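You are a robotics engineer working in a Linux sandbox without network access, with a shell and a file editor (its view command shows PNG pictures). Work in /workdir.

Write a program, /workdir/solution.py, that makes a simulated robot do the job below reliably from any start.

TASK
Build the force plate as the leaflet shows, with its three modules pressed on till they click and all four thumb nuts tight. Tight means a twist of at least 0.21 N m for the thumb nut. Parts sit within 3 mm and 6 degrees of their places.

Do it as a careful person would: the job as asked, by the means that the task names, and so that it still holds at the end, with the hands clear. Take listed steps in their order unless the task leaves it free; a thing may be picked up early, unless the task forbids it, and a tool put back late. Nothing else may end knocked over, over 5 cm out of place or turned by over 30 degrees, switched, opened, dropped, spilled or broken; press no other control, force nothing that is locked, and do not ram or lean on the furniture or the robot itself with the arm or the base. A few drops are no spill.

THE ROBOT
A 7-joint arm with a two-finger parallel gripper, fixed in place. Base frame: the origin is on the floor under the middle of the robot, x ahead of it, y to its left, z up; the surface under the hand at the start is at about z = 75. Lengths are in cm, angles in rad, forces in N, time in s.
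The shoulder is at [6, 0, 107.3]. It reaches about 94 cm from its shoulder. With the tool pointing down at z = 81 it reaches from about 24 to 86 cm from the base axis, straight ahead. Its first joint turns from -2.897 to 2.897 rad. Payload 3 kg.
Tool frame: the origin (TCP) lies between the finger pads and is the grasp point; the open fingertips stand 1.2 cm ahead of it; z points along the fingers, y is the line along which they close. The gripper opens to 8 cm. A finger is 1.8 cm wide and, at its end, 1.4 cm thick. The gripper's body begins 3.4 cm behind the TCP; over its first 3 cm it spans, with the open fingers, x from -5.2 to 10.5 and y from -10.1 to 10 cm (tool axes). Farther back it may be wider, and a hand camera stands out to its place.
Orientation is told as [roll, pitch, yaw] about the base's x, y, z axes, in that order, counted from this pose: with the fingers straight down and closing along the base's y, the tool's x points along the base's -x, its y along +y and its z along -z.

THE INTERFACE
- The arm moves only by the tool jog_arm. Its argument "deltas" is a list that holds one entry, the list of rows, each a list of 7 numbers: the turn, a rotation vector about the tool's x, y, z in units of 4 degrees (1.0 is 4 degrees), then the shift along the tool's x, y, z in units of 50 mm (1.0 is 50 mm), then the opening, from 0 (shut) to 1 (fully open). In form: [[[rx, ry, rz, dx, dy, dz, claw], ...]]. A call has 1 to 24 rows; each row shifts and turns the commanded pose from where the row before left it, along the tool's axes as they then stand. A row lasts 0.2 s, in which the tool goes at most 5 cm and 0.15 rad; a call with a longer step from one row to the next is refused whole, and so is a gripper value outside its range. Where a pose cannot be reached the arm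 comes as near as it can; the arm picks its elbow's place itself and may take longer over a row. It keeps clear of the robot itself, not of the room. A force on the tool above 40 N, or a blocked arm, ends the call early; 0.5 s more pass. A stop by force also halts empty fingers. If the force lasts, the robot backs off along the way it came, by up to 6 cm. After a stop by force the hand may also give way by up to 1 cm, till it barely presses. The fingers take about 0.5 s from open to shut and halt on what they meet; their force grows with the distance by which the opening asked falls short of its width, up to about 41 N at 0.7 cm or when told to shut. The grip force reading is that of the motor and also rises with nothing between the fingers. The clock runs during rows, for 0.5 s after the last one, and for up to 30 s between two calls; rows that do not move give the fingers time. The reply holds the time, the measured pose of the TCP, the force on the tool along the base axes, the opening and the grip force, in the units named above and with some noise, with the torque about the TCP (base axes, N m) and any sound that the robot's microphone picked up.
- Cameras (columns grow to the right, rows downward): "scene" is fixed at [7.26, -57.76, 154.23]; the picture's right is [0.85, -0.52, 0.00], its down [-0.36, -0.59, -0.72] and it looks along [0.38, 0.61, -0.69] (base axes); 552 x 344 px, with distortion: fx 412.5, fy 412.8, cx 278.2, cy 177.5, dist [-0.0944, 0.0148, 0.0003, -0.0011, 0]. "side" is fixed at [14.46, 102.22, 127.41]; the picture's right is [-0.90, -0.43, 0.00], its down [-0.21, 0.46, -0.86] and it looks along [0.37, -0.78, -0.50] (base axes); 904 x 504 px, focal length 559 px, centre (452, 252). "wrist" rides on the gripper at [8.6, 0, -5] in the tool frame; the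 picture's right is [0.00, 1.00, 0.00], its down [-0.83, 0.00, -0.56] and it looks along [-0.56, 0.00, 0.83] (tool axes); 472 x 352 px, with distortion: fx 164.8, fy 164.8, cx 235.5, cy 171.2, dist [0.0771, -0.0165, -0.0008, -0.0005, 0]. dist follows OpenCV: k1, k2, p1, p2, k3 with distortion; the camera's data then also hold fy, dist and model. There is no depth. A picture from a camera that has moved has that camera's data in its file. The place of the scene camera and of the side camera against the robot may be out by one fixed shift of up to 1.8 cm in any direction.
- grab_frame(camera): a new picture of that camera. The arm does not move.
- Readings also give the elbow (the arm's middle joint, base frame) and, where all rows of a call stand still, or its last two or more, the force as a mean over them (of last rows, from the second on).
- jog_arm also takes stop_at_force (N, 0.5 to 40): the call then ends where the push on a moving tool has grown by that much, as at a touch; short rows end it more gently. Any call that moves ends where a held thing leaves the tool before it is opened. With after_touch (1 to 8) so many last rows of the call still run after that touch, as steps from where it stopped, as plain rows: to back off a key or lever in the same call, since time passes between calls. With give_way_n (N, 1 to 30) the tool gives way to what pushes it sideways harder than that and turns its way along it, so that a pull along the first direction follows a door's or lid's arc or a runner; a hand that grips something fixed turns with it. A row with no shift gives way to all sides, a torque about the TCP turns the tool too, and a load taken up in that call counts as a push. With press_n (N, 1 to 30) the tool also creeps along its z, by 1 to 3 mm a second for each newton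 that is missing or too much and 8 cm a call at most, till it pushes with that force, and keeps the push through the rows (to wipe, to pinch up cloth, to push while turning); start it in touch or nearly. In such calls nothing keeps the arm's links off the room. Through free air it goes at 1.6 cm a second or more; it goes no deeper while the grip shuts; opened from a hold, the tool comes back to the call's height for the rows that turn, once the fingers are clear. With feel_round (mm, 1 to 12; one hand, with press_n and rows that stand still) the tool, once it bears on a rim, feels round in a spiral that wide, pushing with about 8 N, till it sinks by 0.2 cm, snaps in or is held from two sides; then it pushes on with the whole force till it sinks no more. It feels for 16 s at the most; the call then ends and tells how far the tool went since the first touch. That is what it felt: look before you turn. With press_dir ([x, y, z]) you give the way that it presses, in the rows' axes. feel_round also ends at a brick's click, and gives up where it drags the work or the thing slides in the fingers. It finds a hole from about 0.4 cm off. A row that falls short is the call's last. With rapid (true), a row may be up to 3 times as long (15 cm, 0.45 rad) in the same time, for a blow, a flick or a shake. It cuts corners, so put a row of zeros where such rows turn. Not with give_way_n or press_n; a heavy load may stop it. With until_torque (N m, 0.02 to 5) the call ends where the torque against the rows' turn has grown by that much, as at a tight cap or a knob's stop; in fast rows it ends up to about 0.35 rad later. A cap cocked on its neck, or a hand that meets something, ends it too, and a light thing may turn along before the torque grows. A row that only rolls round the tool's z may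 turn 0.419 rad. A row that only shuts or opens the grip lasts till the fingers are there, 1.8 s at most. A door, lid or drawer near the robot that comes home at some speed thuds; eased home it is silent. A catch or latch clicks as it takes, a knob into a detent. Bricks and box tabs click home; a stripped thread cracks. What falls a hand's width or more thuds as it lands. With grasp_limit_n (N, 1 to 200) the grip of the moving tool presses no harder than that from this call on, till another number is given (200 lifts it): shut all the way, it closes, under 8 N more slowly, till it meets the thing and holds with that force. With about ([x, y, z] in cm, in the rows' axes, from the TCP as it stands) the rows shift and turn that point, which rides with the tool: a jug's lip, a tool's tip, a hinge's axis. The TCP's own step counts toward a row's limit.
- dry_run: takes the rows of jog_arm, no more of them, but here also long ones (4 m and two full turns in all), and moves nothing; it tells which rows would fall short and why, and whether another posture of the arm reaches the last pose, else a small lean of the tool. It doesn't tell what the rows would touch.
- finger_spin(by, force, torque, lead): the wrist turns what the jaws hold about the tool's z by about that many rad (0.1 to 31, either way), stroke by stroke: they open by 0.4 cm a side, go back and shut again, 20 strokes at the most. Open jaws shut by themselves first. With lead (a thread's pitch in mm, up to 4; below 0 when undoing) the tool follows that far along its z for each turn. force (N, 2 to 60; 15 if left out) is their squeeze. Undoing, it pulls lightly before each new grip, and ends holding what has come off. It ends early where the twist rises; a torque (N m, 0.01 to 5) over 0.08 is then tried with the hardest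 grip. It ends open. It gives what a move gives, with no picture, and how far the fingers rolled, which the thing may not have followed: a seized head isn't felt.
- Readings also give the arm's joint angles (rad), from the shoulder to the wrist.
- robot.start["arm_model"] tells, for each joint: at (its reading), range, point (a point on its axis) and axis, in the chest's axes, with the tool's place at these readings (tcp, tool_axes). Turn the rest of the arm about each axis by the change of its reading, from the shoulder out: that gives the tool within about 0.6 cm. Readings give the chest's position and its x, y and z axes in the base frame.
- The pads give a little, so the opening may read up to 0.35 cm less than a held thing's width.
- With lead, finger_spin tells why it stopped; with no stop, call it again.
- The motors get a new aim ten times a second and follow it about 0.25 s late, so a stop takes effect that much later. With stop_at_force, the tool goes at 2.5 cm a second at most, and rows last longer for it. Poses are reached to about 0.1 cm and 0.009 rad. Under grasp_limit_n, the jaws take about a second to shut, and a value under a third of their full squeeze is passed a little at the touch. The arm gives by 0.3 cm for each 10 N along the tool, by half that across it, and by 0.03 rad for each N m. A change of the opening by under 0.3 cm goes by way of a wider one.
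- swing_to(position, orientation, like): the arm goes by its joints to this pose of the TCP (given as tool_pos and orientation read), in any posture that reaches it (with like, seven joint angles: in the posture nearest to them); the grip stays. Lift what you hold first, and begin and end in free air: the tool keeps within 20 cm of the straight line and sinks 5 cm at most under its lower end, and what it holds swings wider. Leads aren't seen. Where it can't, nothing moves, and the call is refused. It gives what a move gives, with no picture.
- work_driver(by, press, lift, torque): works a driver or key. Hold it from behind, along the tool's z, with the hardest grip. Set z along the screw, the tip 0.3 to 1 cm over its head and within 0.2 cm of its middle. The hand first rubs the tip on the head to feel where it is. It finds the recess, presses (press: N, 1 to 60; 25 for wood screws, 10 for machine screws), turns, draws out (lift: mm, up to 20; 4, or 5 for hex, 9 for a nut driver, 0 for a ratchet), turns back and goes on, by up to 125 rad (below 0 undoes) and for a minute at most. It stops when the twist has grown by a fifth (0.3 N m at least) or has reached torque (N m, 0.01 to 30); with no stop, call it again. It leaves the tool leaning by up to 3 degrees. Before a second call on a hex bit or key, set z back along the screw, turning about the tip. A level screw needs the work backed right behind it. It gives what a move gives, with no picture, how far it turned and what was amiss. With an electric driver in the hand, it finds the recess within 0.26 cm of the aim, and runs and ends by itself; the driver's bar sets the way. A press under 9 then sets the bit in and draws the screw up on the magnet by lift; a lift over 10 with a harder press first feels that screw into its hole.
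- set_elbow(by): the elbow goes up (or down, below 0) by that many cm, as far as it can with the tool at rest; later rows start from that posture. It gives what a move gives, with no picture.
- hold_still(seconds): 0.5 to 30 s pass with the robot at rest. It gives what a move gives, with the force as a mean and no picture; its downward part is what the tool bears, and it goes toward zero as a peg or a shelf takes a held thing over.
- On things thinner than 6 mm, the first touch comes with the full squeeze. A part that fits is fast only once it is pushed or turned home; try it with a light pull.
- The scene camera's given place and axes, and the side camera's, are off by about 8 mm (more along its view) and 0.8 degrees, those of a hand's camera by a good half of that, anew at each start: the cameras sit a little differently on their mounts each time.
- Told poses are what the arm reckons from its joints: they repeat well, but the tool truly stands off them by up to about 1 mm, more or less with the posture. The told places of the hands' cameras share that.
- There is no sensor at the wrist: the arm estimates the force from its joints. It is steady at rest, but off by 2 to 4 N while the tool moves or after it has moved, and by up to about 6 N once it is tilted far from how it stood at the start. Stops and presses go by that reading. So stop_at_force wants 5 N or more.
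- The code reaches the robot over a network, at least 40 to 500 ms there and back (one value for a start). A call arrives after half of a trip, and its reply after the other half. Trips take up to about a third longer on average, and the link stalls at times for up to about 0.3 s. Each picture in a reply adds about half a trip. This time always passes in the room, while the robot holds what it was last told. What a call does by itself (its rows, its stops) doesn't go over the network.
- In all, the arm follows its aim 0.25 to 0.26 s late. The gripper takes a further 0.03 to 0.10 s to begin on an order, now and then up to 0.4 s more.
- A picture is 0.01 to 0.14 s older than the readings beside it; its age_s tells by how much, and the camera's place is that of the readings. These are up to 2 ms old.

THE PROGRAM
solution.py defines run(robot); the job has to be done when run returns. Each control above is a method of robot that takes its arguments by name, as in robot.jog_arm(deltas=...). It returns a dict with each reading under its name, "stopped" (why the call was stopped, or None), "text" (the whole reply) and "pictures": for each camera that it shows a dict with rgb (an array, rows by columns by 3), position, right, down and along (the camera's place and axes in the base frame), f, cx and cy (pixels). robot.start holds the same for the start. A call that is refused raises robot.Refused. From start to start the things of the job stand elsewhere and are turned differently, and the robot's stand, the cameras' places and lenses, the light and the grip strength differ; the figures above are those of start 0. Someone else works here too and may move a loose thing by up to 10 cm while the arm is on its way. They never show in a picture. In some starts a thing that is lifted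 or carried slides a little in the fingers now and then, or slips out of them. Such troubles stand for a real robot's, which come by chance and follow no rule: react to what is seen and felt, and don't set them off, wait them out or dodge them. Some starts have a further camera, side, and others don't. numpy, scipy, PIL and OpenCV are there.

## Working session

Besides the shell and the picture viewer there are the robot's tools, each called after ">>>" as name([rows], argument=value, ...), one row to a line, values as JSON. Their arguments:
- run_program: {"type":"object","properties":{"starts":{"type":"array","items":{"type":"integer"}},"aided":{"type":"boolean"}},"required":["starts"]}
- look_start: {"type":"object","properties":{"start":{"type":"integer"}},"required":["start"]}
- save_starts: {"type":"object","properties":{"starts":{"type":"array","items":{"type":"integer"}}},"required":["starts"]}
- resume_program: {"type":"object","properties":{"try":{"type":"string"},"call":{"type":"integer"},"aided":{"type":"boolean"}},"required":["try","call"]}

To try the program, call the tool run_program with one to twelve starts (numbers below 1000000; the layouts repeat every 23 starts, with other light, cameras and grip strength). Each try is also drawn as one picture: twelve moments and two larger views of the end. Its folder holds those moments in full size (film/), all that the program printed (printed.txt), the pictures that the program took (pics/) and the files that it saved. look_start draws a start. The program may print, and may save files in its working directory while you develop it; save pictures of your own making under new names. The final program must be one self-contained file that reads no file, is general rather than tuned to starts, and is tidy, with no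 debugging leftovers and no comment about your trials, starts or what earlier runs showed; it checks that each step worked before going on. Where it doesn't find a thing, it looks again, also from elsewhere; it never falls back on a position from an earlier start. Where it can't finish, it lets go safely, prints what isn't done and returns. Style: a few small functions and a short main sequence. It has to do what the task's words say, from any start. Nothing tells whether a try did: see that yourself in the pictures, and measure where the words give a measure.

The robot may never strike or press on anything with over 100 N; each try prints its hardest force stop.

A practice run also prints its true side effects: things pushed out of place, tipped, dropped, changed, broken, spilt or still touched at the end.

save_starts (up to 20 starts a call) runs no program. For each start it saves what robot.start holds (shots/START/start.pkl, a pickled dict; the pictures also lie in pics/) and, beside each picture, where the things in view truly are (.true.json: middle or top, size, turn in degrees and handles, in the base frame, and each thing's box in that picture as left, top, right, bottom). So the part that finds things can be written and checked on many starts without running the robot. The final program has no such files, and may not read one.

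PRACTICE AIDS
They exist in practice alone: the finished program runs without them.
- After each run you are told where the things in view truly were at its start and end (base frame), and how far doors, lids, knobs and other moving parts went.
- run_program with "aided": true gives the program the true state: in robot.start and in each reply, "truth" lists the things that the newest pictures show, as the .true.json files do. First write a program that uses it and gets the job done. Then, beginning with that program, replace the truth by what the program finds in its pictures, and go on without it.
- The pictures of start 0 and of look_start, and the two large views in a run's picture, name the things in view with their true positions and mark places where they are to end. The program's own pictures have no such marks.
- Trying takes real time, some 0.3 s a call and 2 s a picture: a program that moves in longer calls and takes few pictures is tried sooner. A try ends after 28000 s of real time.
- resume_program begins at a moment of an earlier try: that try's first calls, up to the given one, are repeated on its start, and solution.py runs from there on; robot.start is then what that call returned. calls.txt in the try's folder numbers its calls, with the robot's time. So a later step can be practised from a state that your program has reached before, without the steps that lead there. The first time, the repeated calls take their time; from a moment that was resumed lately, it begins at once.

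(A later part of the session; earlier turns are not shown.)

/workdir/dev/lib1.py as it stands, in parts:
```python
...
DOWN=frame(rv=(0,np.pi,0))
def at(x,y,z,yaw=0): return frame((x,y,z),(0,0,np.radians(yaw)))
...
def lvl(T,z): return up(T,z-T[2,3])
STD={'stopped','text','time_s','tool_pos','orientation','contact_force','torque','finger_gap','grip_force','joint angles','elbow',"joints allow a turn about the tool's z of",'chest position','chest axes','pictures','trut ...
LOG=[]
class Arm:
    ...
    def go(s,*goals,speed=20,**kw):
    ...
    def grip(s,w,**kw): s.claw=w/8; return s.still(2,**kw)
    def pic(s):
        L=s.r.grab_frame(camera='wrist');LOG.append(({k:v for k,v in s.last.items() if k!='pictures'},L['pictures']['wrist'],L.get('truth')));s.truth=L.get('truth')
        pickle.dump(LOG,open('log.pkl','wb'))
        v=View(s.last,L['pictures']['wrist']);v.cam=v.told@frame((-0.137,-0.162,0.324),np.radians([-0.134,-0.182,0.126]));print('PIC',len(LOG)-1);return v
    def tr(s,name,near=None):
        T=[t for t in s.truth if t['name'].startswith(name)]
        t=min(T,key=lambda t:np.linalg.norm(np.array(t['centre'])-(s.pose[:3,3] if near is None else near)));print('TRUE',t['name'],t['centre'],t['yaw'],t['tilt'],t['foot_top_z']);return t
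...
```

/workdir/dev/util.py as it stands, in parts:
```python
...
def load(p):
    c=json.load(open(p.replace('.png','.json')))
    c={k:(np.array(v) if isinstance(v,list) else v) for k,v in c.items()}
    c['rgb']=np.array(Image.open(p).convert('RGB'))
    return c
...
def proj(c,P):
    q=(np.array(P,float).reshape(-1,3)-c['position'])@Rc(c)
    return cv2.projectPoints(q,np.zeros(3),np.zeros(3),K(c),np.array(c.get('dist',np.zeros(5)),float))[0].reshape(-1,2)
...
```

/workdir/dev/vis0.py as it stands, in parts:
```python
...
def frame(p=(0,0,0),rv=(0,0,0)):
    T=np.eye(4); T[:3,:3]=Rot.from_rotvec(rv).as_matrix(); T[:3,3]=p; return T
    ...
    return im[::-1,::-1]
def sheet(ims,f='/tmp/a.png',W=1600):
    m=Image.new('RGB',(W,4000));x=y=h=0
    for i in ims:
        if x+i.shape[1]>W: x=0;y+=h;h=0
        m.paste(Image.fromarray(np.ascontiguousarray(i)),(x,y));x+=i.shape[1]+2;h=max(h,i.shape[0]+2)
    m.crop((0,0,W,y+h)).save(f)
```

```bash
cd /workdir/dev
python3 - <<'EOF'
from util import *
from scipy.spatial.transform import Rotation as Rot
ims=[]
for yaw,ax in((25,0),(115,1)):
    r,c=pickle.load(open(f'../runs/010_start0/side{yaw}.pkl','rb'))
    R=Rot.from_euler('xyz',r['orientation']).as_matrix()@np.diag([-1,1,-1.])
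    s=25;u=np.arange(-14*s,16*s)/s;z=np.arange(-28*s,4*s)/s
    G=np.array(r['tool_pos'])+u[None,:,None]*R[:,ax]+z[:,None,None]*R[:,2]
    uv=proj(c,G.reshape(-1,3)).reshape(len(z),len(u),2).astype(np.float32)
    im=cv2.remap(c['rgb'],uv[...,0],uv[...,1],cv2.INTER_CUBIC)
    for a in range(-14,16,2):
        cv2.putText(im,str(a),((a+14)*s,10),0,.35,(255,0,0))
        for b in range(-28,4,2):
            cv2.circle(im,((a+14)*s,(b+28)*s),1,(255,0,0),-1);cv2.putText(im,str(b),(0,(b+28)*s),0,.35,(255,0,0))
    ims.append(im); print(R.T@(c['position']-r['tool_pos']))
Image.fromarray(np.hstack(ims)).save('/tmp/a.png')
EOF
```

```text
[ -0.58700595  37.58581857 -27.41122883]
[-37.74554331  -0.54082057 -27.1592355 ]
```

View /tmp/a.png

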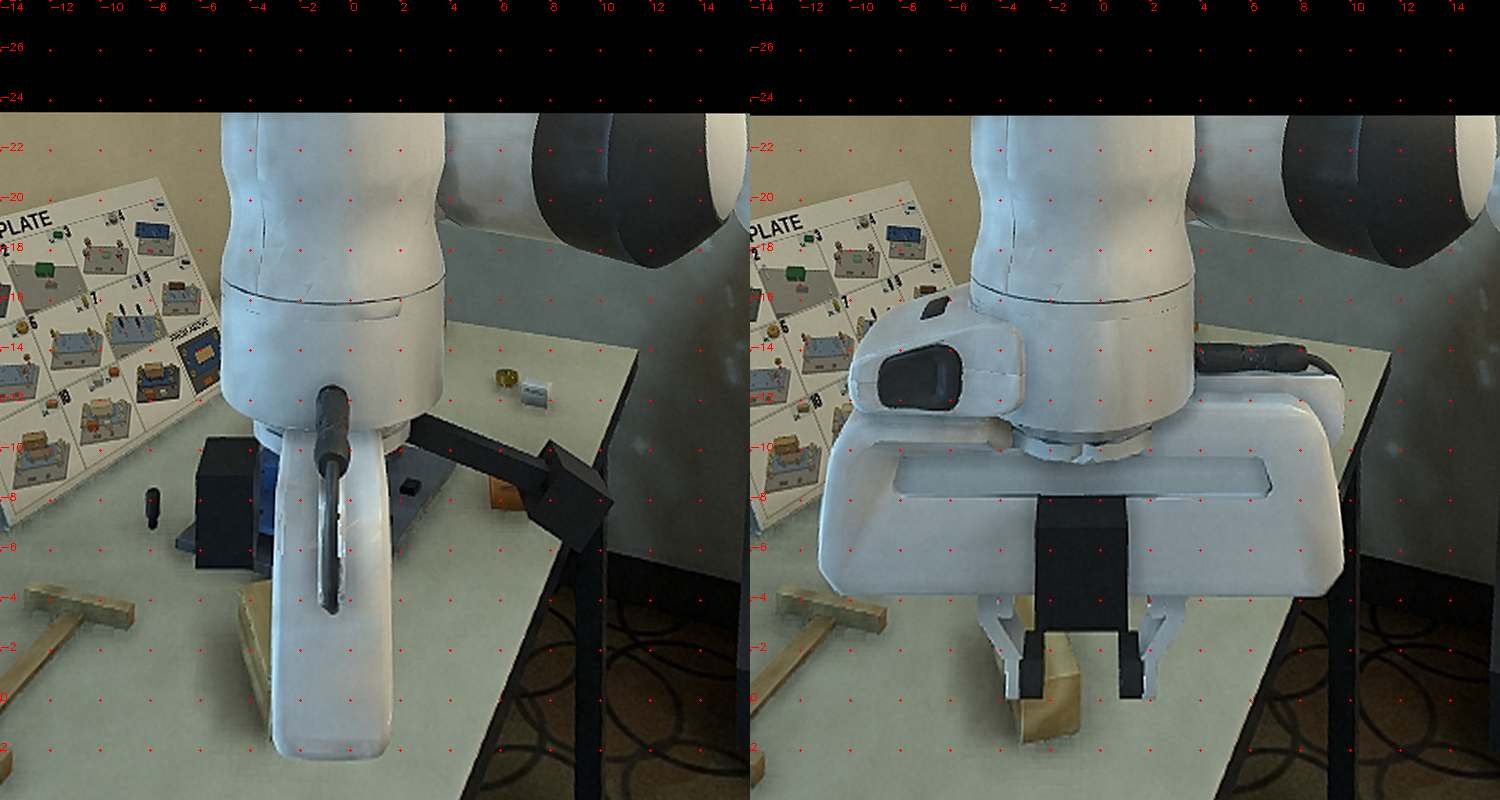

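```bash
cd /workdir
cat dev/vis0.py dev/lib1.py > solution.py; cat >> solution.py <<'EOF'
import sys,io
def polar(az,r,z,tw=0): return at(6+r*np.cos(np.radians(az)),r*np.sin(np.radians(az)),z,az+tw)@DOWN
def run(robot):
    sys.stdout=open('out.txt','w')
    a=Arm(robot);a.truth=robot.start['truth'];b=a.tr('force plate')
    c=np.array(b['centre']);az=np.degrees(np.arctan2(c[1],c[0]-6));rb=np.hypot(c[0]-6,c[1])
    for d in (50,28,6,-16,-38,-60):
        a.go(polar(az+d,42,102));a.pic()
    for d,r in ((-48,45),(-48,65),(-30,60),(-25,45)):
        a.go(polar(az+d,r,92));a.pic()
    for tw,z in((-80,92),(0,89),(90,92),(180,90)):
        G=at(c[0],c[1],z,az+tw)@frame((-(z-84)*.6,0,0))@DOWN
        a.go(G);a.pic()
    a.go(polar(az+20,45,93,60),polar(az+36,62,93));a.pic()
    a.grip(0);a.pic()
    print(robot.dry_run(deltas=[[[0,0,0,-3,0,0,1],[0,0,0,-3,0,0,1]]]))
    print(robot.dry_run(deltas=[[[0,0,0,-1,0,0,1]]]))
    print(robot.dry_run(deltas=[[[0,0,44,0,0,0,1]]]))
    sys.stdout.flush()
EOF
```

```text
(no output)
```

>>> run_program(starts=[1,2,3,4,5,6,7,8,12,16,17,18], aided=true)

```text
start 1: the program ran to its end; ended at 42 s after 35 calls; force stops 0; side effects: none; picture: runs/011_start1/film.png
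truly, at the start (base frame, cm): force plate base middle [42.1, 46.2, 77.6], turned -46.0 degrees; load ring middle [64.8, 3.3, 76.1], turned 105.0 degrees; load ring middle [60.2, 12.4, 76.1], turned -44.0 degrees; load ring middle [45.6, 14.3, 76.1], turned 130.0 degrees; load ring middle [65.1, 21.7, 76.1], turned -12.0 degrees; deck plate middle [19.2, 74.4, 78.2], turned -175.0 degrees; fence peg middle [57.9, 50.9, 76.8], turned -136.0 degrees; fence peg middle [83.8, 27.6, 76.8], turned 111.0 degrees; fence peg middle [76.3, 36.7, 76.8], turned -76.0 degrees; fence peg middle [88.5, 16.7, 76.8], turned -151.0 degrees; vibration sensor middle [68.0, 9.2, 77.1], turned -141.0 degrees; vibration sensor middle [61.5, 40.7, 77.1], turned 16.0 degrees; backing board middle [10.8, 53.4, 75.6], turned 162.0 degrees; pine test piece middle [28.5, 37.6, 77.2], turned 149.0 degrees; amplifier module middle [56.6, 23.6, 75.9], turned -176.0 degrees; battery module middle [42.0, 20.4, 76.5], turned -72.0 degrees
truly, at the end (base frame, cm): force plate base middle [42.1, 46.2, 77.6], turned -46.0 degrees; load ring middle [64.8, 3.3, 76.1], turned 105.0 degrees; load ring middle [60.2, 12.4, 76.1], turned -44.0 degrees; load ring middle [45.6, 14.3, 76.1], turned 130.0 degrees; load ring middle [65.1, 21.7, 76.1], turned -12.0 degrees; deck plate middle [19.2, 74.4, 78.2], turned -175.0 degrees; fence peg middle [57.9, 50.9, 76.8], turned -136.0 degrees; fence peg middle [83.8, 27.6, 76.8], turned 111.0 degrees; fence peg middle [76.3, 36.7, 76.8], turned -76.0 degrees; fence peg middle [88.5, 16.7, 76.8], turned -151.0 degrees; vibration sensor middle [68.0, 9.2, 77.1], turned -141.0 degrees; vibration sensor middle [61.5, 40.7, 77.1], turned 16.0 degrees; backing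 board middle [10.8, 53.4, 75.6], turned 162.0 degrees; pine test piece middle [28.5, 37.6, 77.2], turned 149.0 degrees; amplifier module middle [56.6, 23.6, 75.9], turned -176.0 degrees; battery module middle [42.0, 20.4, 76.5], turned -72.0 degrees

start 2: the program ran to its end; ended at 40 s after 35 calls; force stops 0; side effects: none; picture: runs/011_start2/film.png
truly, at the start (base frame, cm): force plate base middle [37.3, 39.5, 77.6], turned 137.0 degrees; load ring middle [79.6, 27.7, 76.1], turned -172.0 degrees; load ring middle [63.6, 37.5, 76.1], turned -127.0 degrees; load ring middle [83.4, 35.5, 76.1], turned -152.0 degrees; load ring middle [62.7, -10.4, 76.1], turned -63.0 degrees; deck plate middle [20.1, 76.7, 77.6], turned 164.0 degrees; fence peg middle [70.9, 6.2, 76.8], turned -54.0 degrees; fence peg middle [48.5, 24.6, 76.8], turned -2.0 degrees; fence peg middle [48.4, 18.8, 76.8], turned -173.0 degrees; fence peg middle [45.6, 22.0, 76.8], turned 12.0 degrees; vibration sensor middle [54.7, 25.8, 77.1], turned 24.0 degrees; vibration sensor middle [60.6, 12.5, 77.1], turned 5.0 degrees; backing board middle [5.8, 72.4, 75.6], turned 39.0 degrees; pine test piece middle [12.7, 47.5, 77.2], turned -7.0 degrees; amplifier module middle [57.7, 43.6, 75.9], turned -11.0 degrees; battery module middle [61.4, 5.2, 76.5], turned 71.0 degrees
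truly, at the end (base frame, cm): force plate base middle [37.3, 39.5, 77.6], turned 137.0 degrees; load ring middle [79.6, 27.7, 76.1], turned -172.0 degrees; load ring middle [63.6, 37.5, 76.1], turned -127.0 degrees; load ring middle [83.4, 35.5, 76.1], turned -152.0 degrees; load ring middle [62.7, -10.4, 76.1], turned -63.0 degrees; deck plate middle [20.1, 76.7, 77.6], turned 164.0 degrees; fence peg middle [70.9, 6.2, 76.8], turned -54.0 degrees; fence peg middle [48.5, 24.6, 76.8], turned -2.0 degrees; fence peg middle [48.4, 18.8, 76.8], turned -173.0 degrees; fence peg middle [45.6, 22.0, 76.8], turned 12.0 degrees; vibration sensor middle [54.7, 25.8, 77.1], turned 24.0 degrees; vibration sensor middle [60.6, 12.5, 77.1], turned 5.0 degrees; backing board middle [5.8, 72.4, 75.6], turned 39.0 degrees; pine test piece middle [12.7, 47.5, 77.2], turned -7.0 degrees; amplifier module middle [57.7, 43.6, 75.9], turned -11.0 degrees; battery module middle [61.4, 5.2, 76.5], turned 71.0 degrees

start 3: the program crashed; ended at 0 s after 1 calls; force stops 0; side effects: none; picture: runs/011_start3/film.png
truly, at the start (base frame, cm): force plate base middle [48.5, 43.7, 77.6], turned -38.0 degrees; load ring middle [40.9, 25.3, 76.1], turned 77.0 degrees; load ring middle [46.4, 19.8, 76.1], turned -138.0 degrees; load ring middle [85.8, 34.9, 76.1], turned -107.0 degrees; load ring middle [72.3, 7.4, 76.1], turned 154.0 degrees; deck plate middle [23.9, 71.9, 78.0], turned -111.0 degrees; fence peg middle [67.5, 22.3, 76.8], turned -131.0 degrees; fence peg middle [31.8, 27.2, 76.8], turned 57.0 degrees; fence peg middle [65.0, 47.2, 76.8], turned 143.0 degrees; fence peg middle [71.3, 15.1, 76.8], turned 155.0 degrees; vibration sensor middle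 [56.8, 4.8, 77.1], turned -136.0 degrees; vibration sensor middle [62.7, 31.0, 77.1], turned 97.0 degrees; backing board middle [21.7, 52.5, 75.6], turned 143.0 degrees; pine test piece middle [9.9, 48.7, 77.2], turned -30.0 degrees; amplifier module middle [61.4, 23.8, 75.9], turned -72.0 degrees; battery module middle [78.1, 0.4, 76.5], turned 25.0 degrees
truly, at the end (base frame, cm): force plate base middle [48.5, 43.7, 77.6], turned -38.0 degrees; load ring middle [40.9, 25.3, 76.1], turned 77.0 degrees; load ring middle [46.4, 19.8, 76.1], turned -138.0 degrees; load ring middle [85.8, 34.9, 76.1], turned -107.0 degrees; load ring middle [72.3, 7.4, 76.1], turned 154.0 degrees; deck plate middle [23.9, 71.9, 78.0], turned -111.0 degrees; fence peg middle [67.5, 22.3, 76.8], turned -131.0 degrees; fence peg middle [31.8, 27.2, 76.8], turned 57.0 degrees; fence peg middle [65.0, 47.2, 76.8], turned 143.0 degrees; fence peg middle [71.3, 15.1, 76.8], turned 155.0 degrees; vibration sensor middle [56.8, 4.8, 77.1], turned -136.0 degrees; vibration sensor middle [62.7, 31.0, 77.1], turned 97.0 degrees; backing board middle [21.7, 52.5, 75.6], turned 143.0 degrees; pine test piece middle [9.9, 48.7, 77.2], turned -30.0 degrees; amplifier module middle [61.4, 23.8, 75.9], turned -72.0 degrees; battery module middle [78.1, 0.4, 76.5], turned 25.0 degrees
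Traceback (most recent call last):
  File "solution.py", line 154, in run
    a.go(polar(az+d,42,102));a.pic()
    ~~~~^^^^^^^^^^^^^^^^^^^^
  File "solution.py", line 116, in go
    L=s.call('jog_arm',deltas=[rows[i:i+24]],**kw)
  File "solution.py", line 103, in call
    t=time.time();L=s.last=getattr(s.r,name)(**kw);kw.pop('deltas',0)
                           ~~~~~~~~~~~~~~~~~^^^^^^
Refused: 1.00125 is not a number from 0 to 1

start 4: the program crashed; ended at 0 s after 1 calls; force stops 0; side effects: none; picture: runs/011_start4/film.png
truly, at the start (base frame, cm): force plate base middle [33.6, 51.7, 77.6], turned -45.0 degrees; load ring middle [18.2, 47.1, 76.1], turned -9.0 degrees; load ring middle [25.0, 36.2, 76.1], turned 64.0 degrees; load ring middle [58.2, 15.0, 76.1], turned 104.0 degrees; load ring middle [54.1, 8.2, 76.1], turned -66.0 degrees; deck plate middle [-5.2, 76.1, 76.6], turned 53.0 degrees; fence peg middle [31.9, 25.8, 76.8], turned 106.0 degrees; fence peg middle [62.5, 45.5, 76.8], turned -45.0 degrees; fence peg middle [51.5, 55.0, 76.8], turned -157.0 degrees; fence peg middle [65.7, 25.0, 76.8], turned -46.0 degrees; vibration sensor middle [39.5, 18.9, 77.1], turned -63.0 degrees; vibration sensor middle [56.8, 35.3, 75.9], turned 126.0 degrees; backing board middle [2.7, 62.2, 75.6], turned -145.0 degrees; pine test piece middle [14.4, 60.2, 77.2], turned 53.0 degrees; amplifier module middle [52.8, 25.2, 75.9], turned -18.0 degrees; battery module middle [69.8, 45.1, 76.5], turned -81.0 degrees
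truly, at the end (base frame, cm): force plate base middle [33.6, 51.7, 77.6], turned -45.0 degrees; load ring middle [18.2, 47.1, 76.1], turned -9.0 degrees; load ring middle [25.0, 36.2, 76.1], turned 64.0 degrees; load ring middle [58.2, 15.0, 76.1], turned 104.0 degrees; load ring middle [54.1, 8.2, 76.1], turned -66.0 degrees; deck plate middle [-5.2, 76.1, 76.6], turned 53.0 degrees; fence peg middle [31.9, 25.8, 76.8], turned 106.0 degrees; fence peg middle [62.5, 45.5, 76.8], turned -45.0 degrees; fence peg middle [51.5, 55.0, 76.8], turned -157.0 degrees; fence peg middle [65.7, 25.0, 76.8], turned -46.0 degrees; vibration sensor middle [39.5, 18.9, 77.1], turned -63.0 degrees; vibration sensor middle [56.8, 35.3, 75.9], turned 126.0 degrees; backing board middle [2.7, 62.2, 75.6], turned -145.0 degrees; pine test piece middle [14.4, 60.2, 77.2], turned 53.0 degrees; amplifier module middle [52.8, 25.2, 75.9], turned -18.0 degrees; battery module middle [69.8, 45.1, 76.5], turned -81.0 degrees
Traceback (most recent call last):
  File "solution.py", line 154, in run
    a.go(polar(az+d,42,102));a.pic()
    ~~~~^^^^^^^^^^^^^^^^^^^^
  File "solution.py", line 116, in go
    L=s.call('jog_arm',deltas=[rows[i:i+24]],**kw)
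  File "solution.py", line 103, in call
    t=time.time();L=s.last=getattr(s.r,name)(**kw);kw.pop('deltas',0)
                           ~~~~~~~~~~~~~~~~~^^^^^^
Refused: 1.00125 is not a number from 0 to 1

start 5: the program ran to its end; ended at 38 s after 35 calls; force stops 0; side effects: none; picture: runs/011_start5/film.png
truly, at the start (base frame, cm): force plate base middle [50.2, 49.6, 77.6], turned -45.0 degrees; load ring middle [40.3, 29.5, 76.1], turned -24.0 degrees; load ring middle [91.4, 13.1, 76.1], turned 141.0 degrees; load ring middle [74.6, 18.5, 76.1], turned 88.0 degrees; load ring middle [71.3, 4.9, 76.1], turned -141.0 degrees; deck plate middle [13.1, 76.5, 76.6], turned 103.0 degrees; fence peg middle [73.2, 49.3, 76.8], turned 159.0 degrees; fence peg middle [69.6, 55.2, 76.8], turned 82.0 degrees; fence peg middle [64.9, 21.2, 76.8], turned 23.0 degrees; fence peg middle [63.3, 10.6, 76.8], turned 48.0 degrees; vibration sensor middle [65.6, 53.7, 77.1], turned 13.0 degrees; vibration sensor middle [53.5, 18.6, 77.1], turned 170.0 degrees; backing board middle [28.7, 59.9, 75.6], turned 50.0 degrees; pine test piece middle [54.2, 66.6, 77.2], turned -46.0 degrees; amplifier module middle [39.2, 38.8, 75.9], turned 176.0 degrees; battery module middle [73.3, 10.8, 76.5], turned 117.0 degrees
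truly, at the end (base frame, cm): force plate base middle [50.2, 49.6, 77.6], turned -45.0 degrees; load ring middle [40.3, 29.5, 76.1], turned -24.0 degrees; load ring middle [91.4, 13.1, 76.1], turned 141.0 degrees; load ring middle [74.6, 18.5, 76.1], turned 88.0 degrees; load ring middle [71.3, 4.9, 76.1], turned -141.0 degrees; deck plate middle [13.1, 76.5, 76.6], turned 103.0 degrees; fence peg middle [73.2, 49.3, 76.8], turned 159.0 degrees; fence peg middle [69.6, 55.2, 76.8], turned 82.0 degrees; fence peg middle [64.9, 21.2, 76.8], turned 23.0 degrees; fence peg middle [63.3, 10.6, 76.8], turned 48.0 degrees; vibration sensor middle [65.6, 53.7, 77.1], turned 13.0 degrees; vibration sensor middle [53.5, 18.6, 77.1], turned 170.0 degrees; backing board middle [28.7, 59.9, 75.6], turned 50.0 degrees; pine test piece middle [54.2, 66.6, 77.2], turned -46.0 degrees; amplifier module middle [39.2, 38.8, 75.9], turned 176.0 degrees; battery module middle [73.3, 10.8, 76.5], turned 117.0 degrees

start 6: the program ran to its end; ended at 52 s after 35 calls; force stops 0; side effects: none; picture: runs/011_start6/film.png
truly, at the start (base frame, cm): force plate base middle [38.2, 46.6, 77.6], turned -48.0 degrees; load ring middle [55.6, 16.1, 76.1], turned 161.0 degrees; load ring middle [37.7, 18.3, 76.1], turned 156.0 degrees; load ring middle [61.3, 1.7, 76.1], turned 175.0 degrees; load ring middle [69.3, 10.2, 76.1], turned 159.0 degrees; deck plate middle [24.4, 73.7, 77.6], turned 22.0 degrees; fence peg middle [51.0, 9.3, 76.8], turned -9.0 degrees; fence peg middle [51.9, 51.9, 76.8], turned 174.0 degrees; fence peg middle [79.0, 32.8, 76.8], turned 159.0 degrees; fence peg middle [57.8, 21.5, 76.8], turned 29.0 degrees; vibration sensor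 middle [92.8, 19.2, 77.1], turned -81.0 degrees; vibration sensor middle [74.3, 33.8, 75.9], turned -53.0 degrees; backing board middle [12.2, 53.9, 75.6], turned 51.0 degrees; pine test piece middle [28.7, 33.0, 77.2], turned -70.0 degrees; amplifier module middle [46.6, 15.2, 75.9], turned 134.0 degrees; battery module middle [37.4, 26.3, 76.5], turned -45.0 degrees
truly, at the end (base frame, cm): force plate base middle [38.2, 46.6, 77.6], turned -48.0 degrees; load ring middle [55.6, 16.1, 76.1], turned 161.0 degrees; load ring middle [37.7, 18.3, 76.1], turned 156.0 degrees; load ring middle [61.3, 1.7, 76.1], turned 175.0 degrees; load ring middle [69.3, 10.2, 76.1], turned 159.0 degrees; deck plate middle [24.4, 73.7, 77.6], turned 22.0 degrees; fence peg middle [51.0, 9.3, 76.8], turned -9.0 degrees; fence peg middle [51.9, 51.9, 76.8], turned 174.0 degrees; fence peg middle [79.0, 32.8, 76.8], turned 159.0 degrees; fence peg middle [57.8, 21.5, 76.8], turned 29.0 degrees; vibration sensor middle [92.8, 19.2, 77.1], turned -81.0 degrees; vibration sensor middle [74.3, 33.8, 75.9], turned -53.0 degrees; backing board middle [12.2, 53.9, 75.6], turned 51.0 degrees; pine test piece middle [28.7, 33.0, 77.2], turned -70.0 degrees; amplifier module middle [46.6, 15.2, 75.9], turned 134.0 degrees; battery module middle [37.4, 26.3, 76.5], turned -45.0 degrees

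start 7: the program ran to its end; ended at 39 s after 35 calls; force stops 0; side effects: none; picture: runs/011_start7/film.png
truly, at the start (base frame, cm): force plate base middle [35.4, 49.5, 77.6], turned -45.0 degrees; load ring middle [56.9, 30.1, 76.1], turned -108.0 degrees; load ring middle [30.8, 31.6, 76.1], turned -6.0 degrees; load ring middle [45.4, 20.3, 76.1], turned -167.0 degrees; load ring middle [70.7, 15.6, 76.1], turned -9.0 degrees; deck plate middle [20.4, 82.6, 77.4], turned -148.0 degrees; fence peg middle [39.1, 63.4, 76.8], turned 137.0 degrees; fence peg middle [48.1, 10.7, 76.8], turned -160.0 degrees; fence peg middle [59.3, 47.9, 75.7], turned -53.0 degrees; fence peg middle [51.1, 25.9, 76.8], turned -115.0 degrees; vibration sensor middle [68.7, 40.2, 77.1], turned 31.0 degrees; vibration sensor middle [53.0, 53.8, 77.1], turned -151.0 degrees; backing board middle [-2.0, 70.0, 75.6], turned 103.0 degrees; pine test piece middle [11.5, 61.6, 77.2], turned -86.0 degrees; amplifier module middle [24.3, 37.3, 75.9], turned -141.0 degrees; battery module middle [65.4, 23.2, 76.5], turned 0.0 degrees
truly, at the end (base frame, cm): force plate base middle [35.4, 49.5, 77.6], turned -45.0 degrees; load ring middle [56.9, 30.1, 76.1], turned -108.0 degrees; load ring middle [30.8, 31.6, 76.1], turned -6.0 degrees; load ring middle [45.4, 20.3, 76.1], turned -167.0 degrees; load ring middle [70.7, 15.6, 76.1], turned -9.0 degrees; deck plate middle [20.4, 82.6, 77.4], turned -148.0 degrees; fence peg middle [39.1, 63.4, 76.8], turned 137.0 degrees; fence peg middle [48.1, 10.7, 76.8], turned -160.0 degrees; fence peg middle [59.3, 47.9, 75.7], turned -53.0 degrees; fence peg middle [51.1, 25.9, 76.8], turned -115.0 degrees; vibration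 sensor middle [68.7, 40.2, 77.1], turned 31.0 degrees; vibration sensor middle [53.0, 53.8, 77.1], turned -151.0 degrees; backing board middle [-2.0, 70.0, 75.6], turned 103.0 degrees; pine test piece middle [11.5, 61.6, 77.2], turned -86.0 degrees; amplifier module middle [24.3, 37.3, 75.9], turned -141.0 degrees; battery module middle [65.4, 23.2, 76.5], turned 0.0 degrees

start 8: the program ran to its end; ended at 41 s after 35 calls; force stops 0; side effects: none; picture: runs/011_start8/film.png
truly, at the start (base frame, cm): force plate base middle [45.2, 19.7, 77.6], turned -92.0 degrees; load ring middle [66.6, -17.2, 76.1], turned -19.0 degrees; load ring middle [58.9, -30.1, 76.1], turned -174.0 degrees; load ring middle [73.6, -11.2, 76.1], turned 87.0 degrees; load ring middle [53.7, -4.2, 76.1], turned -70.0 degrees; deck plate middle [47.5, 60.2, 78.1], turned 163.0 degrees; fence peg middle [58.4, 7.6, 76.8], turned 96.0 degrees; fence peg middle [35.9, -20.0, 76.8], turned 76.0 degrees; fence peg middle [54.8, -12.8, 76.8], turned -125.0 degrees; fence peg middle [49.0, -2.9, 76.8], turned 159.0 degrees; vibration sensor middle [45.3, -22.9, 77.1], turned -107.0 degrees; vibration sensor middle [40.2, -28.7, 77.1], turned 149.0 degrees; backing board middle [41.5, 68.3, 75.6], turned 17.0 degrees; pine test piece middle [40.5, 42.3, 77.2], turned 86.0 degrees; amplifier module middle [30.1, 26.3, 75.9], turned -61.0 degrees; battery module middle [34.2, -31.8, 76.5], turned -3.0 degrees
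truly, at the end (base frame, cm): force plate base middle [45.2, 19.7, 77.6], turned -92.0 degrees; load ring middle [66.6, -17.2, 76.1], turned -19.0 degrees; load ring middle [58.9, -30.1, 76.1], turned -174.0 degrees; load ring middle [73.6, -11.2, 76.1], turned 87.0 degrees; load ring middle [53.7, -4.2, 76.1], turned -70.0 degrees; deck plate middle [47.5, 60.2, 78.1], turned 163.0 degrees; fence peg middle [58.4, 7.6, 76.8], turned 96.0 degrees; fence peg middle [35.9, -20.0, 76.8], turned 76.0 degrees; fence peg middle [54.8, -12.8, 76.8], turned -125.0 degrees; fence peg middle [49.0, -2.9, 76.8], turned 159.0 degrees; vibration sensor middle [45.3, -22.9, 77.1], turned -107.0 degrees; vibration sensor middle [40.2, -28.7, 77.1], turned 149.0 degrees; backing board middle [41.5, 68.3, 75.6], turned 17.0 degrees; pine test piece middle [40.5, 42.3, 77.2], turned 86.0 degrees; amplifier module middle [30.1, 26.3, 75.9], turned -61.0 degrees; battery module middle [34.2, -31.8, 76.5], turned -3.0 degrees

start 12: the program ran to its end; ended at 39 s after 35 calls; force stops 0; side effects: none; picture: runs/011_start12/film.png
truly, at the start (base frame, cm): force plate base middle [63.5, 31.7, 77.6], turned -112.0 degrees; load ring middle [80.0, -9.1, 76.1], turned -172.0 degrees; load ring middle [55.3, -6.3, 76.1], turned 177.0 degrees; load ring middle [45.9, 23.5, 76.1], turned 67.0 degrees; load ring middle [83.1, -14.7, 76.1], turned 7.0 degrees; deck plate middle [64.9, 67.5, 78.2], turned -126.0 degrees; fence peg middle [61.9, 4.9, 76.8], turned 25.0 degrees; fence peg middle [55.0, 8.0, 76.8], turned 62.0 degrees; fence peg middle [59.2, -11.7, 76.8], turned -79.0 degrees; fence peg middle [73.0, -20.2, 76.8], turned 149.0 degrees;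 vibration sensor middle [58.1, -1.1, 77.1], turned -171.0 degrees; vibration sensor middle [55.1, 12.1, 77.1], turned 162.0 degrees; backing board middle [46.9, 70.8, 75.6], turned -122.0 degrees; pine test piece middle [44.7, 57.2, 77.2], turned 153.0 degrees; amplifier module middle [62.4, -5.7, 75.9], turned -175.0 degrees; battery module middle [63.0, -24.2, 76.5], turned -83.0 degrees
truly, at the end (base frame, cm): force plate base middle [63.5, 31.7, 77.6], turned -112.0 degrees; load ring middle [80.0, -9.1, 76.1], turned -172.0 degrees; load ring middle [55.3, -6.3, 76.1], turned 177.0 degrees; load ring middle [45.9, 23.5, 76.1], turned 67.0 degrees; load ring middle [83.1, -14.7, 76.1], turned 7.0 degrees; deck plate middle [64.9, 67.5, 78.2], turned -126.0 degrees; fence peg middle [61.9, 4.9, 76.8], turned 25.0 degrees; fence peg middle [55.0, 8.0, 76.8], turned 62.0 degrees; fence peg middle [59.2, -11.7, 76.8], turned -79.0 degrees; fence peg middle [73.0, -20.2, 76.8], turned 149.0 degrees; vibration sensor middle [58.1, -1.1, 77.1], turned -171.0 degrees; vibration sensor middle [55.1, 12.1, 77.1], turned 162.0 degrees; backing board middle [46.9, 70.8, 75.6], turned -122.0 degrees; pine test piece middle [44.7, 57.2, 77.2], turned 153.0 degrees; amplifier module middle [62.4, -5.7, 75.9], turned -175.0 degrees; battery module middle [63.0, -24.2, 76.5], turned -83.0 degrees

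start 16: the program ran to its end; ended at 43 s after 35 calls; force stops 0; side effects: none; picture: runs/011_start16/film.png
truly, at the start (base frame, cm): force plate base middle [47.3, 35.9, 77.6], turned -3.0 degrees; load ring middle [45.5, 4.8, 76.1], turned -30.0 degrees; load ring middle [42.8, -3.3, 76.1], turned -154.0 degrees; load ring middle [54.0, -12.6, 76.1], turned -88.0 degrees; load ring middle [81.9, -5.4, 76.1], turned 75.0 degrees; deck plate middle [45.9, 76.1, 77.4], turned -159.0 degrees; fence peg middle [42.0, 14.2, 76.8], turned -19.0 degrees; fence peg middle [50.2, -2.6, 76.8], turned -154.0 degrees; fence peg middle [51.0, 8.1, 76.8], turned -83.0 degrees; fence peg middle [37.8, 21.7, 76.8], turned -148.0 degrees; vibration sensor middle [66.9, -15.0, 77.1], turned -17.0 degrees; vibration sensor middle [75.1, 2.0, 77.1], turned 153.0 degrees; backing board middle [39.4, 68.2, 75.6], turned -76.0 degrees; pine test piece middle [42.3, 52.5, 77.2], turned 151.0 degrees; amplifier module middle [39.2, -22.2, 75.9], turned -104.0 degrees; battery module middle [32.3, 2.1, 76.5], turned -11.0 degrees
truly, at the end (base frame, cm): force plate base middle [47.3, 35.9, 77.6], turned -3.0 degrees; load ring middle [45.5, 4.8, 76.1], turned -30.0 degrees; load ring middle [42.8, -3.3, 76.1], turned -154.0 degrees; load ring middle [54.0, -12.6, 76.1], turned -88.0 degrees; load ring middle [81.9, -5.4, 76.1], turned 75.0 degrees; deck plate middle [45.9, 76.1, 77.4], turned -159.0 degrees; fence peg middle [42.0, 14.2, 76.8], turned -19.0 degrees; fence peg middle [50.2, -2.6, 76.8], turned -154.0 degrees; fence peg middle [51.0, 8.1, 76.8], turned -83.0 degrees; fence peg middle [37.8, 21.7, 76.8], turned -148.0 degrees; vibration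 sensor middle [66.9, -15.0, 77.1], turned -17.0 degrees; vibration sensor middle [75.1, 2.0, 77.1], turned 153.0 degrees; backing board middle [39.4, 68.2, 75.6], turned -76.0 degrees; pine test piece middle [42.3, 52.5, 77.2], turned 151.0 degrees; amplifier module middle [39.2, -22.2, 75.9], turned -104.0 degrees; battery module middle [32.3, 2.1, 76.5], turned -11.0 degrees

start 17: the program ran to its end; ended at 43 s after 35 calls; force stops 0; side effects: none; picture: runs/011_start17/film.png
truly, at the start (base frame, cm): force plate base middle [47.3, 35.1, 77.6], turned -48.0 degrees; load ring middle [43.7, 13.2, 76.1], turned -19.0 degrees; load ring middle [62.0, -2.5, 76.1], turned 140.0 degrees; load ring middle [79.8, -6.9, 76.1], turned 173.0 degrees; load ring middle [91.6, 2.0, 76.1], turned -78.0 degrees; deck plate middle [15.3, 68.4, 77.7], turned -165.0 degrees; fence peg middle [67.6, 12.6, 76.8], turned -106.0 degrees; fence peg middle [62.9, 43.0, 76.8], turned 87.0 degrees; fence peg middle [55.6, 5.3, 76.8], turned 76.0 degrees; fence peg middle [46.0, 8.4, 76.8], turned -121.0 degrees; vibration sensor middle [68.2, 16.2, 75.9], turned -57.0 degrees; vibration sensor middle [78.0, 31.5, 77.1], turned 42.0 degrees; backing board middle [24.9, 49.3, 75.6], turned 35.0 degrees; pine test piece middle [29.9, 25.2, 77.2], turned 147.0 degrees; amplifier module middle [48.9, 3.5, 75.9], turned -159.0 degrees; battery module middle [61.0, 16.4, 76.5], turned -99.0 degrees
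truly, at the end (base frame, cm): force plate base middle [47.3, 35.1, 77.6], turned -48.0 degrees; load ring middle [43.7, 13.2, 76.1], turned -19.0 degrees; load ring middle [62.0, -2.5, 76.1], turned 140.0 degrees; load ring middle [79.8, -6.9, 76.1], turned 173.0 degrees; load ring middle [91.6, 2.0, 76.1], turned -78.0 degrees; deck plate middle [15.3, 68.4, 77.7], turned -165.0 degrees; fence peg middle [67.6, 12.6, 76.8], turned -106.0 degrees; fence peg middle [62.9, 43.0, 76.8], turned 87.0 degrees; fence peg middle [55.6, 5.3, 76.8], turned 76.0 degrees; fence peg middle [46.0, 8.4, 76.8], turned -121.0 degrees; vibration sensor middle [68.2, 16.2, 75.9], turned -57.0 degrees; vibration sensor middle [78.0, 31.5, 77.1], turned 42.0 degrees; backing board middle [24.9, 49.3, 75.6], turned 35.0 degrees; pine test piece middle [29.9, 25.2, 77.2], turned 147.0 degrees; amplifier module middle [48.9, 3.5, 75.9], turned -159.0 degrees; battery module middle [61.0, 16.4, 76.5], turned -99.0 degrees

start 18: the program ran to its end; ended at 39 s after 35 calls; force stops 0; side effects: none; picture: runs/011_start18/film.png
truly, at the start (base frame, cm): force plate base middle [40.5, 39.6, 77.6], turned -108.0 degrees; load ring middle [55.9, 16.4, 76.1], turned 88.0 degrees; load ring middle [90.2, 7.1, 76.1], turned -19.0 degrees; load ring middle [42.0, 10.8, 76.1], turned 99.0 degrees; load ring middle [80.2, 37.6, 76.1], turned -152.0 degrees; deck plate middle [13.9, 69.4, 77.8], turned 88.0 degrees; fence peg middle [65.7, 18.5, 76.8], turned -60.0 degrees; fence peg middle [58.9, 23.9, 76.8], turned -32.0 degrees; fence peg middle [72.4, 28.3, 76.8], turned 0.0 degrees; fence peg middle [55.1, 26.5, 76.8], turned -27.0 degrees; vibration sensor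 middle [81.4, 24.0, 77.1], turned 35.0 degrees; vibration sensor middle [71.2, -0.8, 77.1], turned -107.0 degrees; backing board middle [2.3, 62.4, 75.6], turned -119.0 degrees; pine test piece middle [11.6, 45.1, 77.2], turned -31.0 degrees; amplifier module middle [51.2, 10.1, 75.9], turned 120.0 degrees; battery module middle [58.4, 3.9, 76.5], turned -112.0 degrees
truly, at the end (base frame, cm): force plate base middle [40.5, 39.6, 77.6], turned -108.0 degrees; load ring middle [55.9, 16.4, 76.1], turned 88.0 degrees; load ring middle [90.2, 7.1, 76.1], turned -19.0 degrees; load ring middle [42.0, 10.8, 76.1], turned 99.0 degrees; load ring middle [80.2, 37.6, 76.1], turned -152.0 degrees; deck plate middle [13.9, 69.4, 77.8], turned 88.0 degrees; fence peg middle [65.7, 18.5, 76.8], turned -60.0 degrees; fence peg middle [58.9, 23.9, 76.8], turned -32.0 degrees; fence peg middle [72.4, 28.3, 76.8], turned 0.0 degrees; fence peg middle [55.1, 26.5, 76.8], turned -27.0 degrees; vibration sensor middle [81.4, 24.0, 77.1], turned 35.0 degrees; vibration sensor middle [71.2, -0.8, 77.1], turned -107.0 degrees; backing board middle [2.3, 62.4, 75.6], turned -119.0 degrees; pine test piece middle [11.6, 45.1, 77.2], turned -31.0 degrees; amplifier module middle [51.2, 10.1, 75.9], turned 120.0 degrees; battery module middle [58.4, 3.9, 76.5], turned -112.0 degrees
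```

```bash
cd /workdir; for d in runs/011*; do echo -n "$d "; grep "g 0.0" $d/out.txt | sed -E 's/.* g (0.0[0-9]* [0-9.]*).*/\1/'; done; tail -3 runs/011_start1/out.txt | cut -c1-900
```

```text
runs/011_start1 0.0 16.5
runs/011_start12 0.0 19.6
runs/011_start16 0.0 33.3
runs/011_start17 0.0 20.1
runs/011_start18 0.0 27.0
runs/011_start2 0.0 15.0
runs/011_start3 runs/011_start4 runs/011_start5 0.0 32.4
runs/011_start6 0.0 24.4
runs/011_start7 0.0 16.2
runs/011_start8 0.0 21.9
{'stopped': None, 'text': 'would fall short: row 2 (row 2: the arm is stretched; short by 11.5 cm and 0.0 rad; no clear posture reaches the last pose from here)', 'would fall short': 'row 2 (row 2: the arm is stretched; short by 11.5 cm and 0.0 rad; no clear posture reaches the last pose from here)', 'truth': [{'name': 'force plate base', 'centre': [42.1, 46.2, 77.6], 'size': [27.0, 19.0, 5.2], 'yaw': -46.0, 'tilt': 0, 'foot_top_z': [75.0, 80.2]}, {'name': 'load ring', 'centre': [64.8, 3.3, 76.1], 'size': [3.4, 3.4, 2.2], 'yaw': 105.0, 'tilt': 0, 'foot_top_z': [75.0, 77.2]}, {'name': 'load ring', 'centre': [60.2, 12.4, 76.1], 'size': [3.4, 3.4, 2.2], 'yaw': -44.0, 'tilt': 0, 'foot_top_z': [75.0, 77.2]}, {'name': 'load ring', 'centre': [45.6, 14.3, 76.1], 'size': [3.4, 3.4, 2.2], 'yaw': 130.0, 'tilt': 0, 'foot_top_z': [75.0, 77.2]}, {'name': 'load ring', 'centre': [65.1, 21.7, 76.1], 'siz
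{'stopped': None, 'text': 'every row is in reach', 'every row is in reach': '', 'truth': [{'name': 'force plate base', 'centre': [42.1, 46.2, 77.6], 'size': [27.0, 19.0, 5.2], 'yaw': -46.0, 'tilt': 0, 'foot_top_z': [75.0, 80.2]}, {'name': 'load ring', 'centre': [64.8, 3.3, 76.1], 'size': [3.4, 3.4, 2.2], 'yaw': 105.0, 'tilt': 0, 'foot_top_z': [75.0, 77.2]}, {'name': 'load ring', 'centre': [60.2, 12.4, 76.1], 'size': [3.4, 3.4, 2.2], 'yaw': -44.0, 'tilt': 0, 'foot_top_z': [75.0, 77.2]}, {'name': 'load ring', 'centre': [45.6, 14.3, 76.1], 'size': [3.4, 3.4, 2.2], 'yaw': 130.0, 'tilt': 0, 'foot_top_z': [75.0, 77.2]}, {'name': 'load ring', 'centre': [65.1, 21.7, 76.1], 'size': [3.4, 3.4, 2.2], 'yaw': -12.0, 'tilt': 0, 'foot_top_z': [75.0, 77.2]}, {'name': 'deck plate', 'centre': [19.2, 74.4, 78.2], 'size': [25.0, 11.6, 3.2], 'yaw': -175.0, 'tilt': 7, 'foot_top_z': [75.0, 81.3]}, {'name': 'fe
{'stopped': None, 'text': "would fall short: row 1 (row 1: the arm would meet the robot's body; short by 0.0 cm and 0.489 rad; another posture of the arm reaches the last pose)", 'would fall short': "row 1 (row 1: the arm would meet the robot's body; short by 0.0 cm and 0.489 rad; another posture of the arm reaches the last pose)", 'truth': [{'name': 'force plate base', 'centre': [42.1, 46.2, 77.6], 'size': [27.0, 19.0, 5.2], 'yaw': -46.0, 'tilt': 0, 'foot_top_z': [75.0, 80.2]}, {'name': 'load ring', 'centre': [64.8, 3.3, 76.1], 'size': [3.4, 3.4, 2.2], 'yaw': 105.0, 'tilt': 0, 'foot_top_z': [75.0, 77.2]}, {'name': 'load ring', 'centre': [60.2, 12.4, 76.1], 'size': [3.4, 3.4, 2.2], 'yaw': -44.0, 'tilt': 0, 'foot_top_z': [75.0, 77.2]}, {'name': 'load ring', 'centre': [45.6, 14.3, 76.1], 'size': [3.4, 3.4, 2.2], 'yaw': 130.0, 'tilt': 0, 'foot_top_z': [75.0, 77.2]}, {'name': 'load ring', 'c
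```

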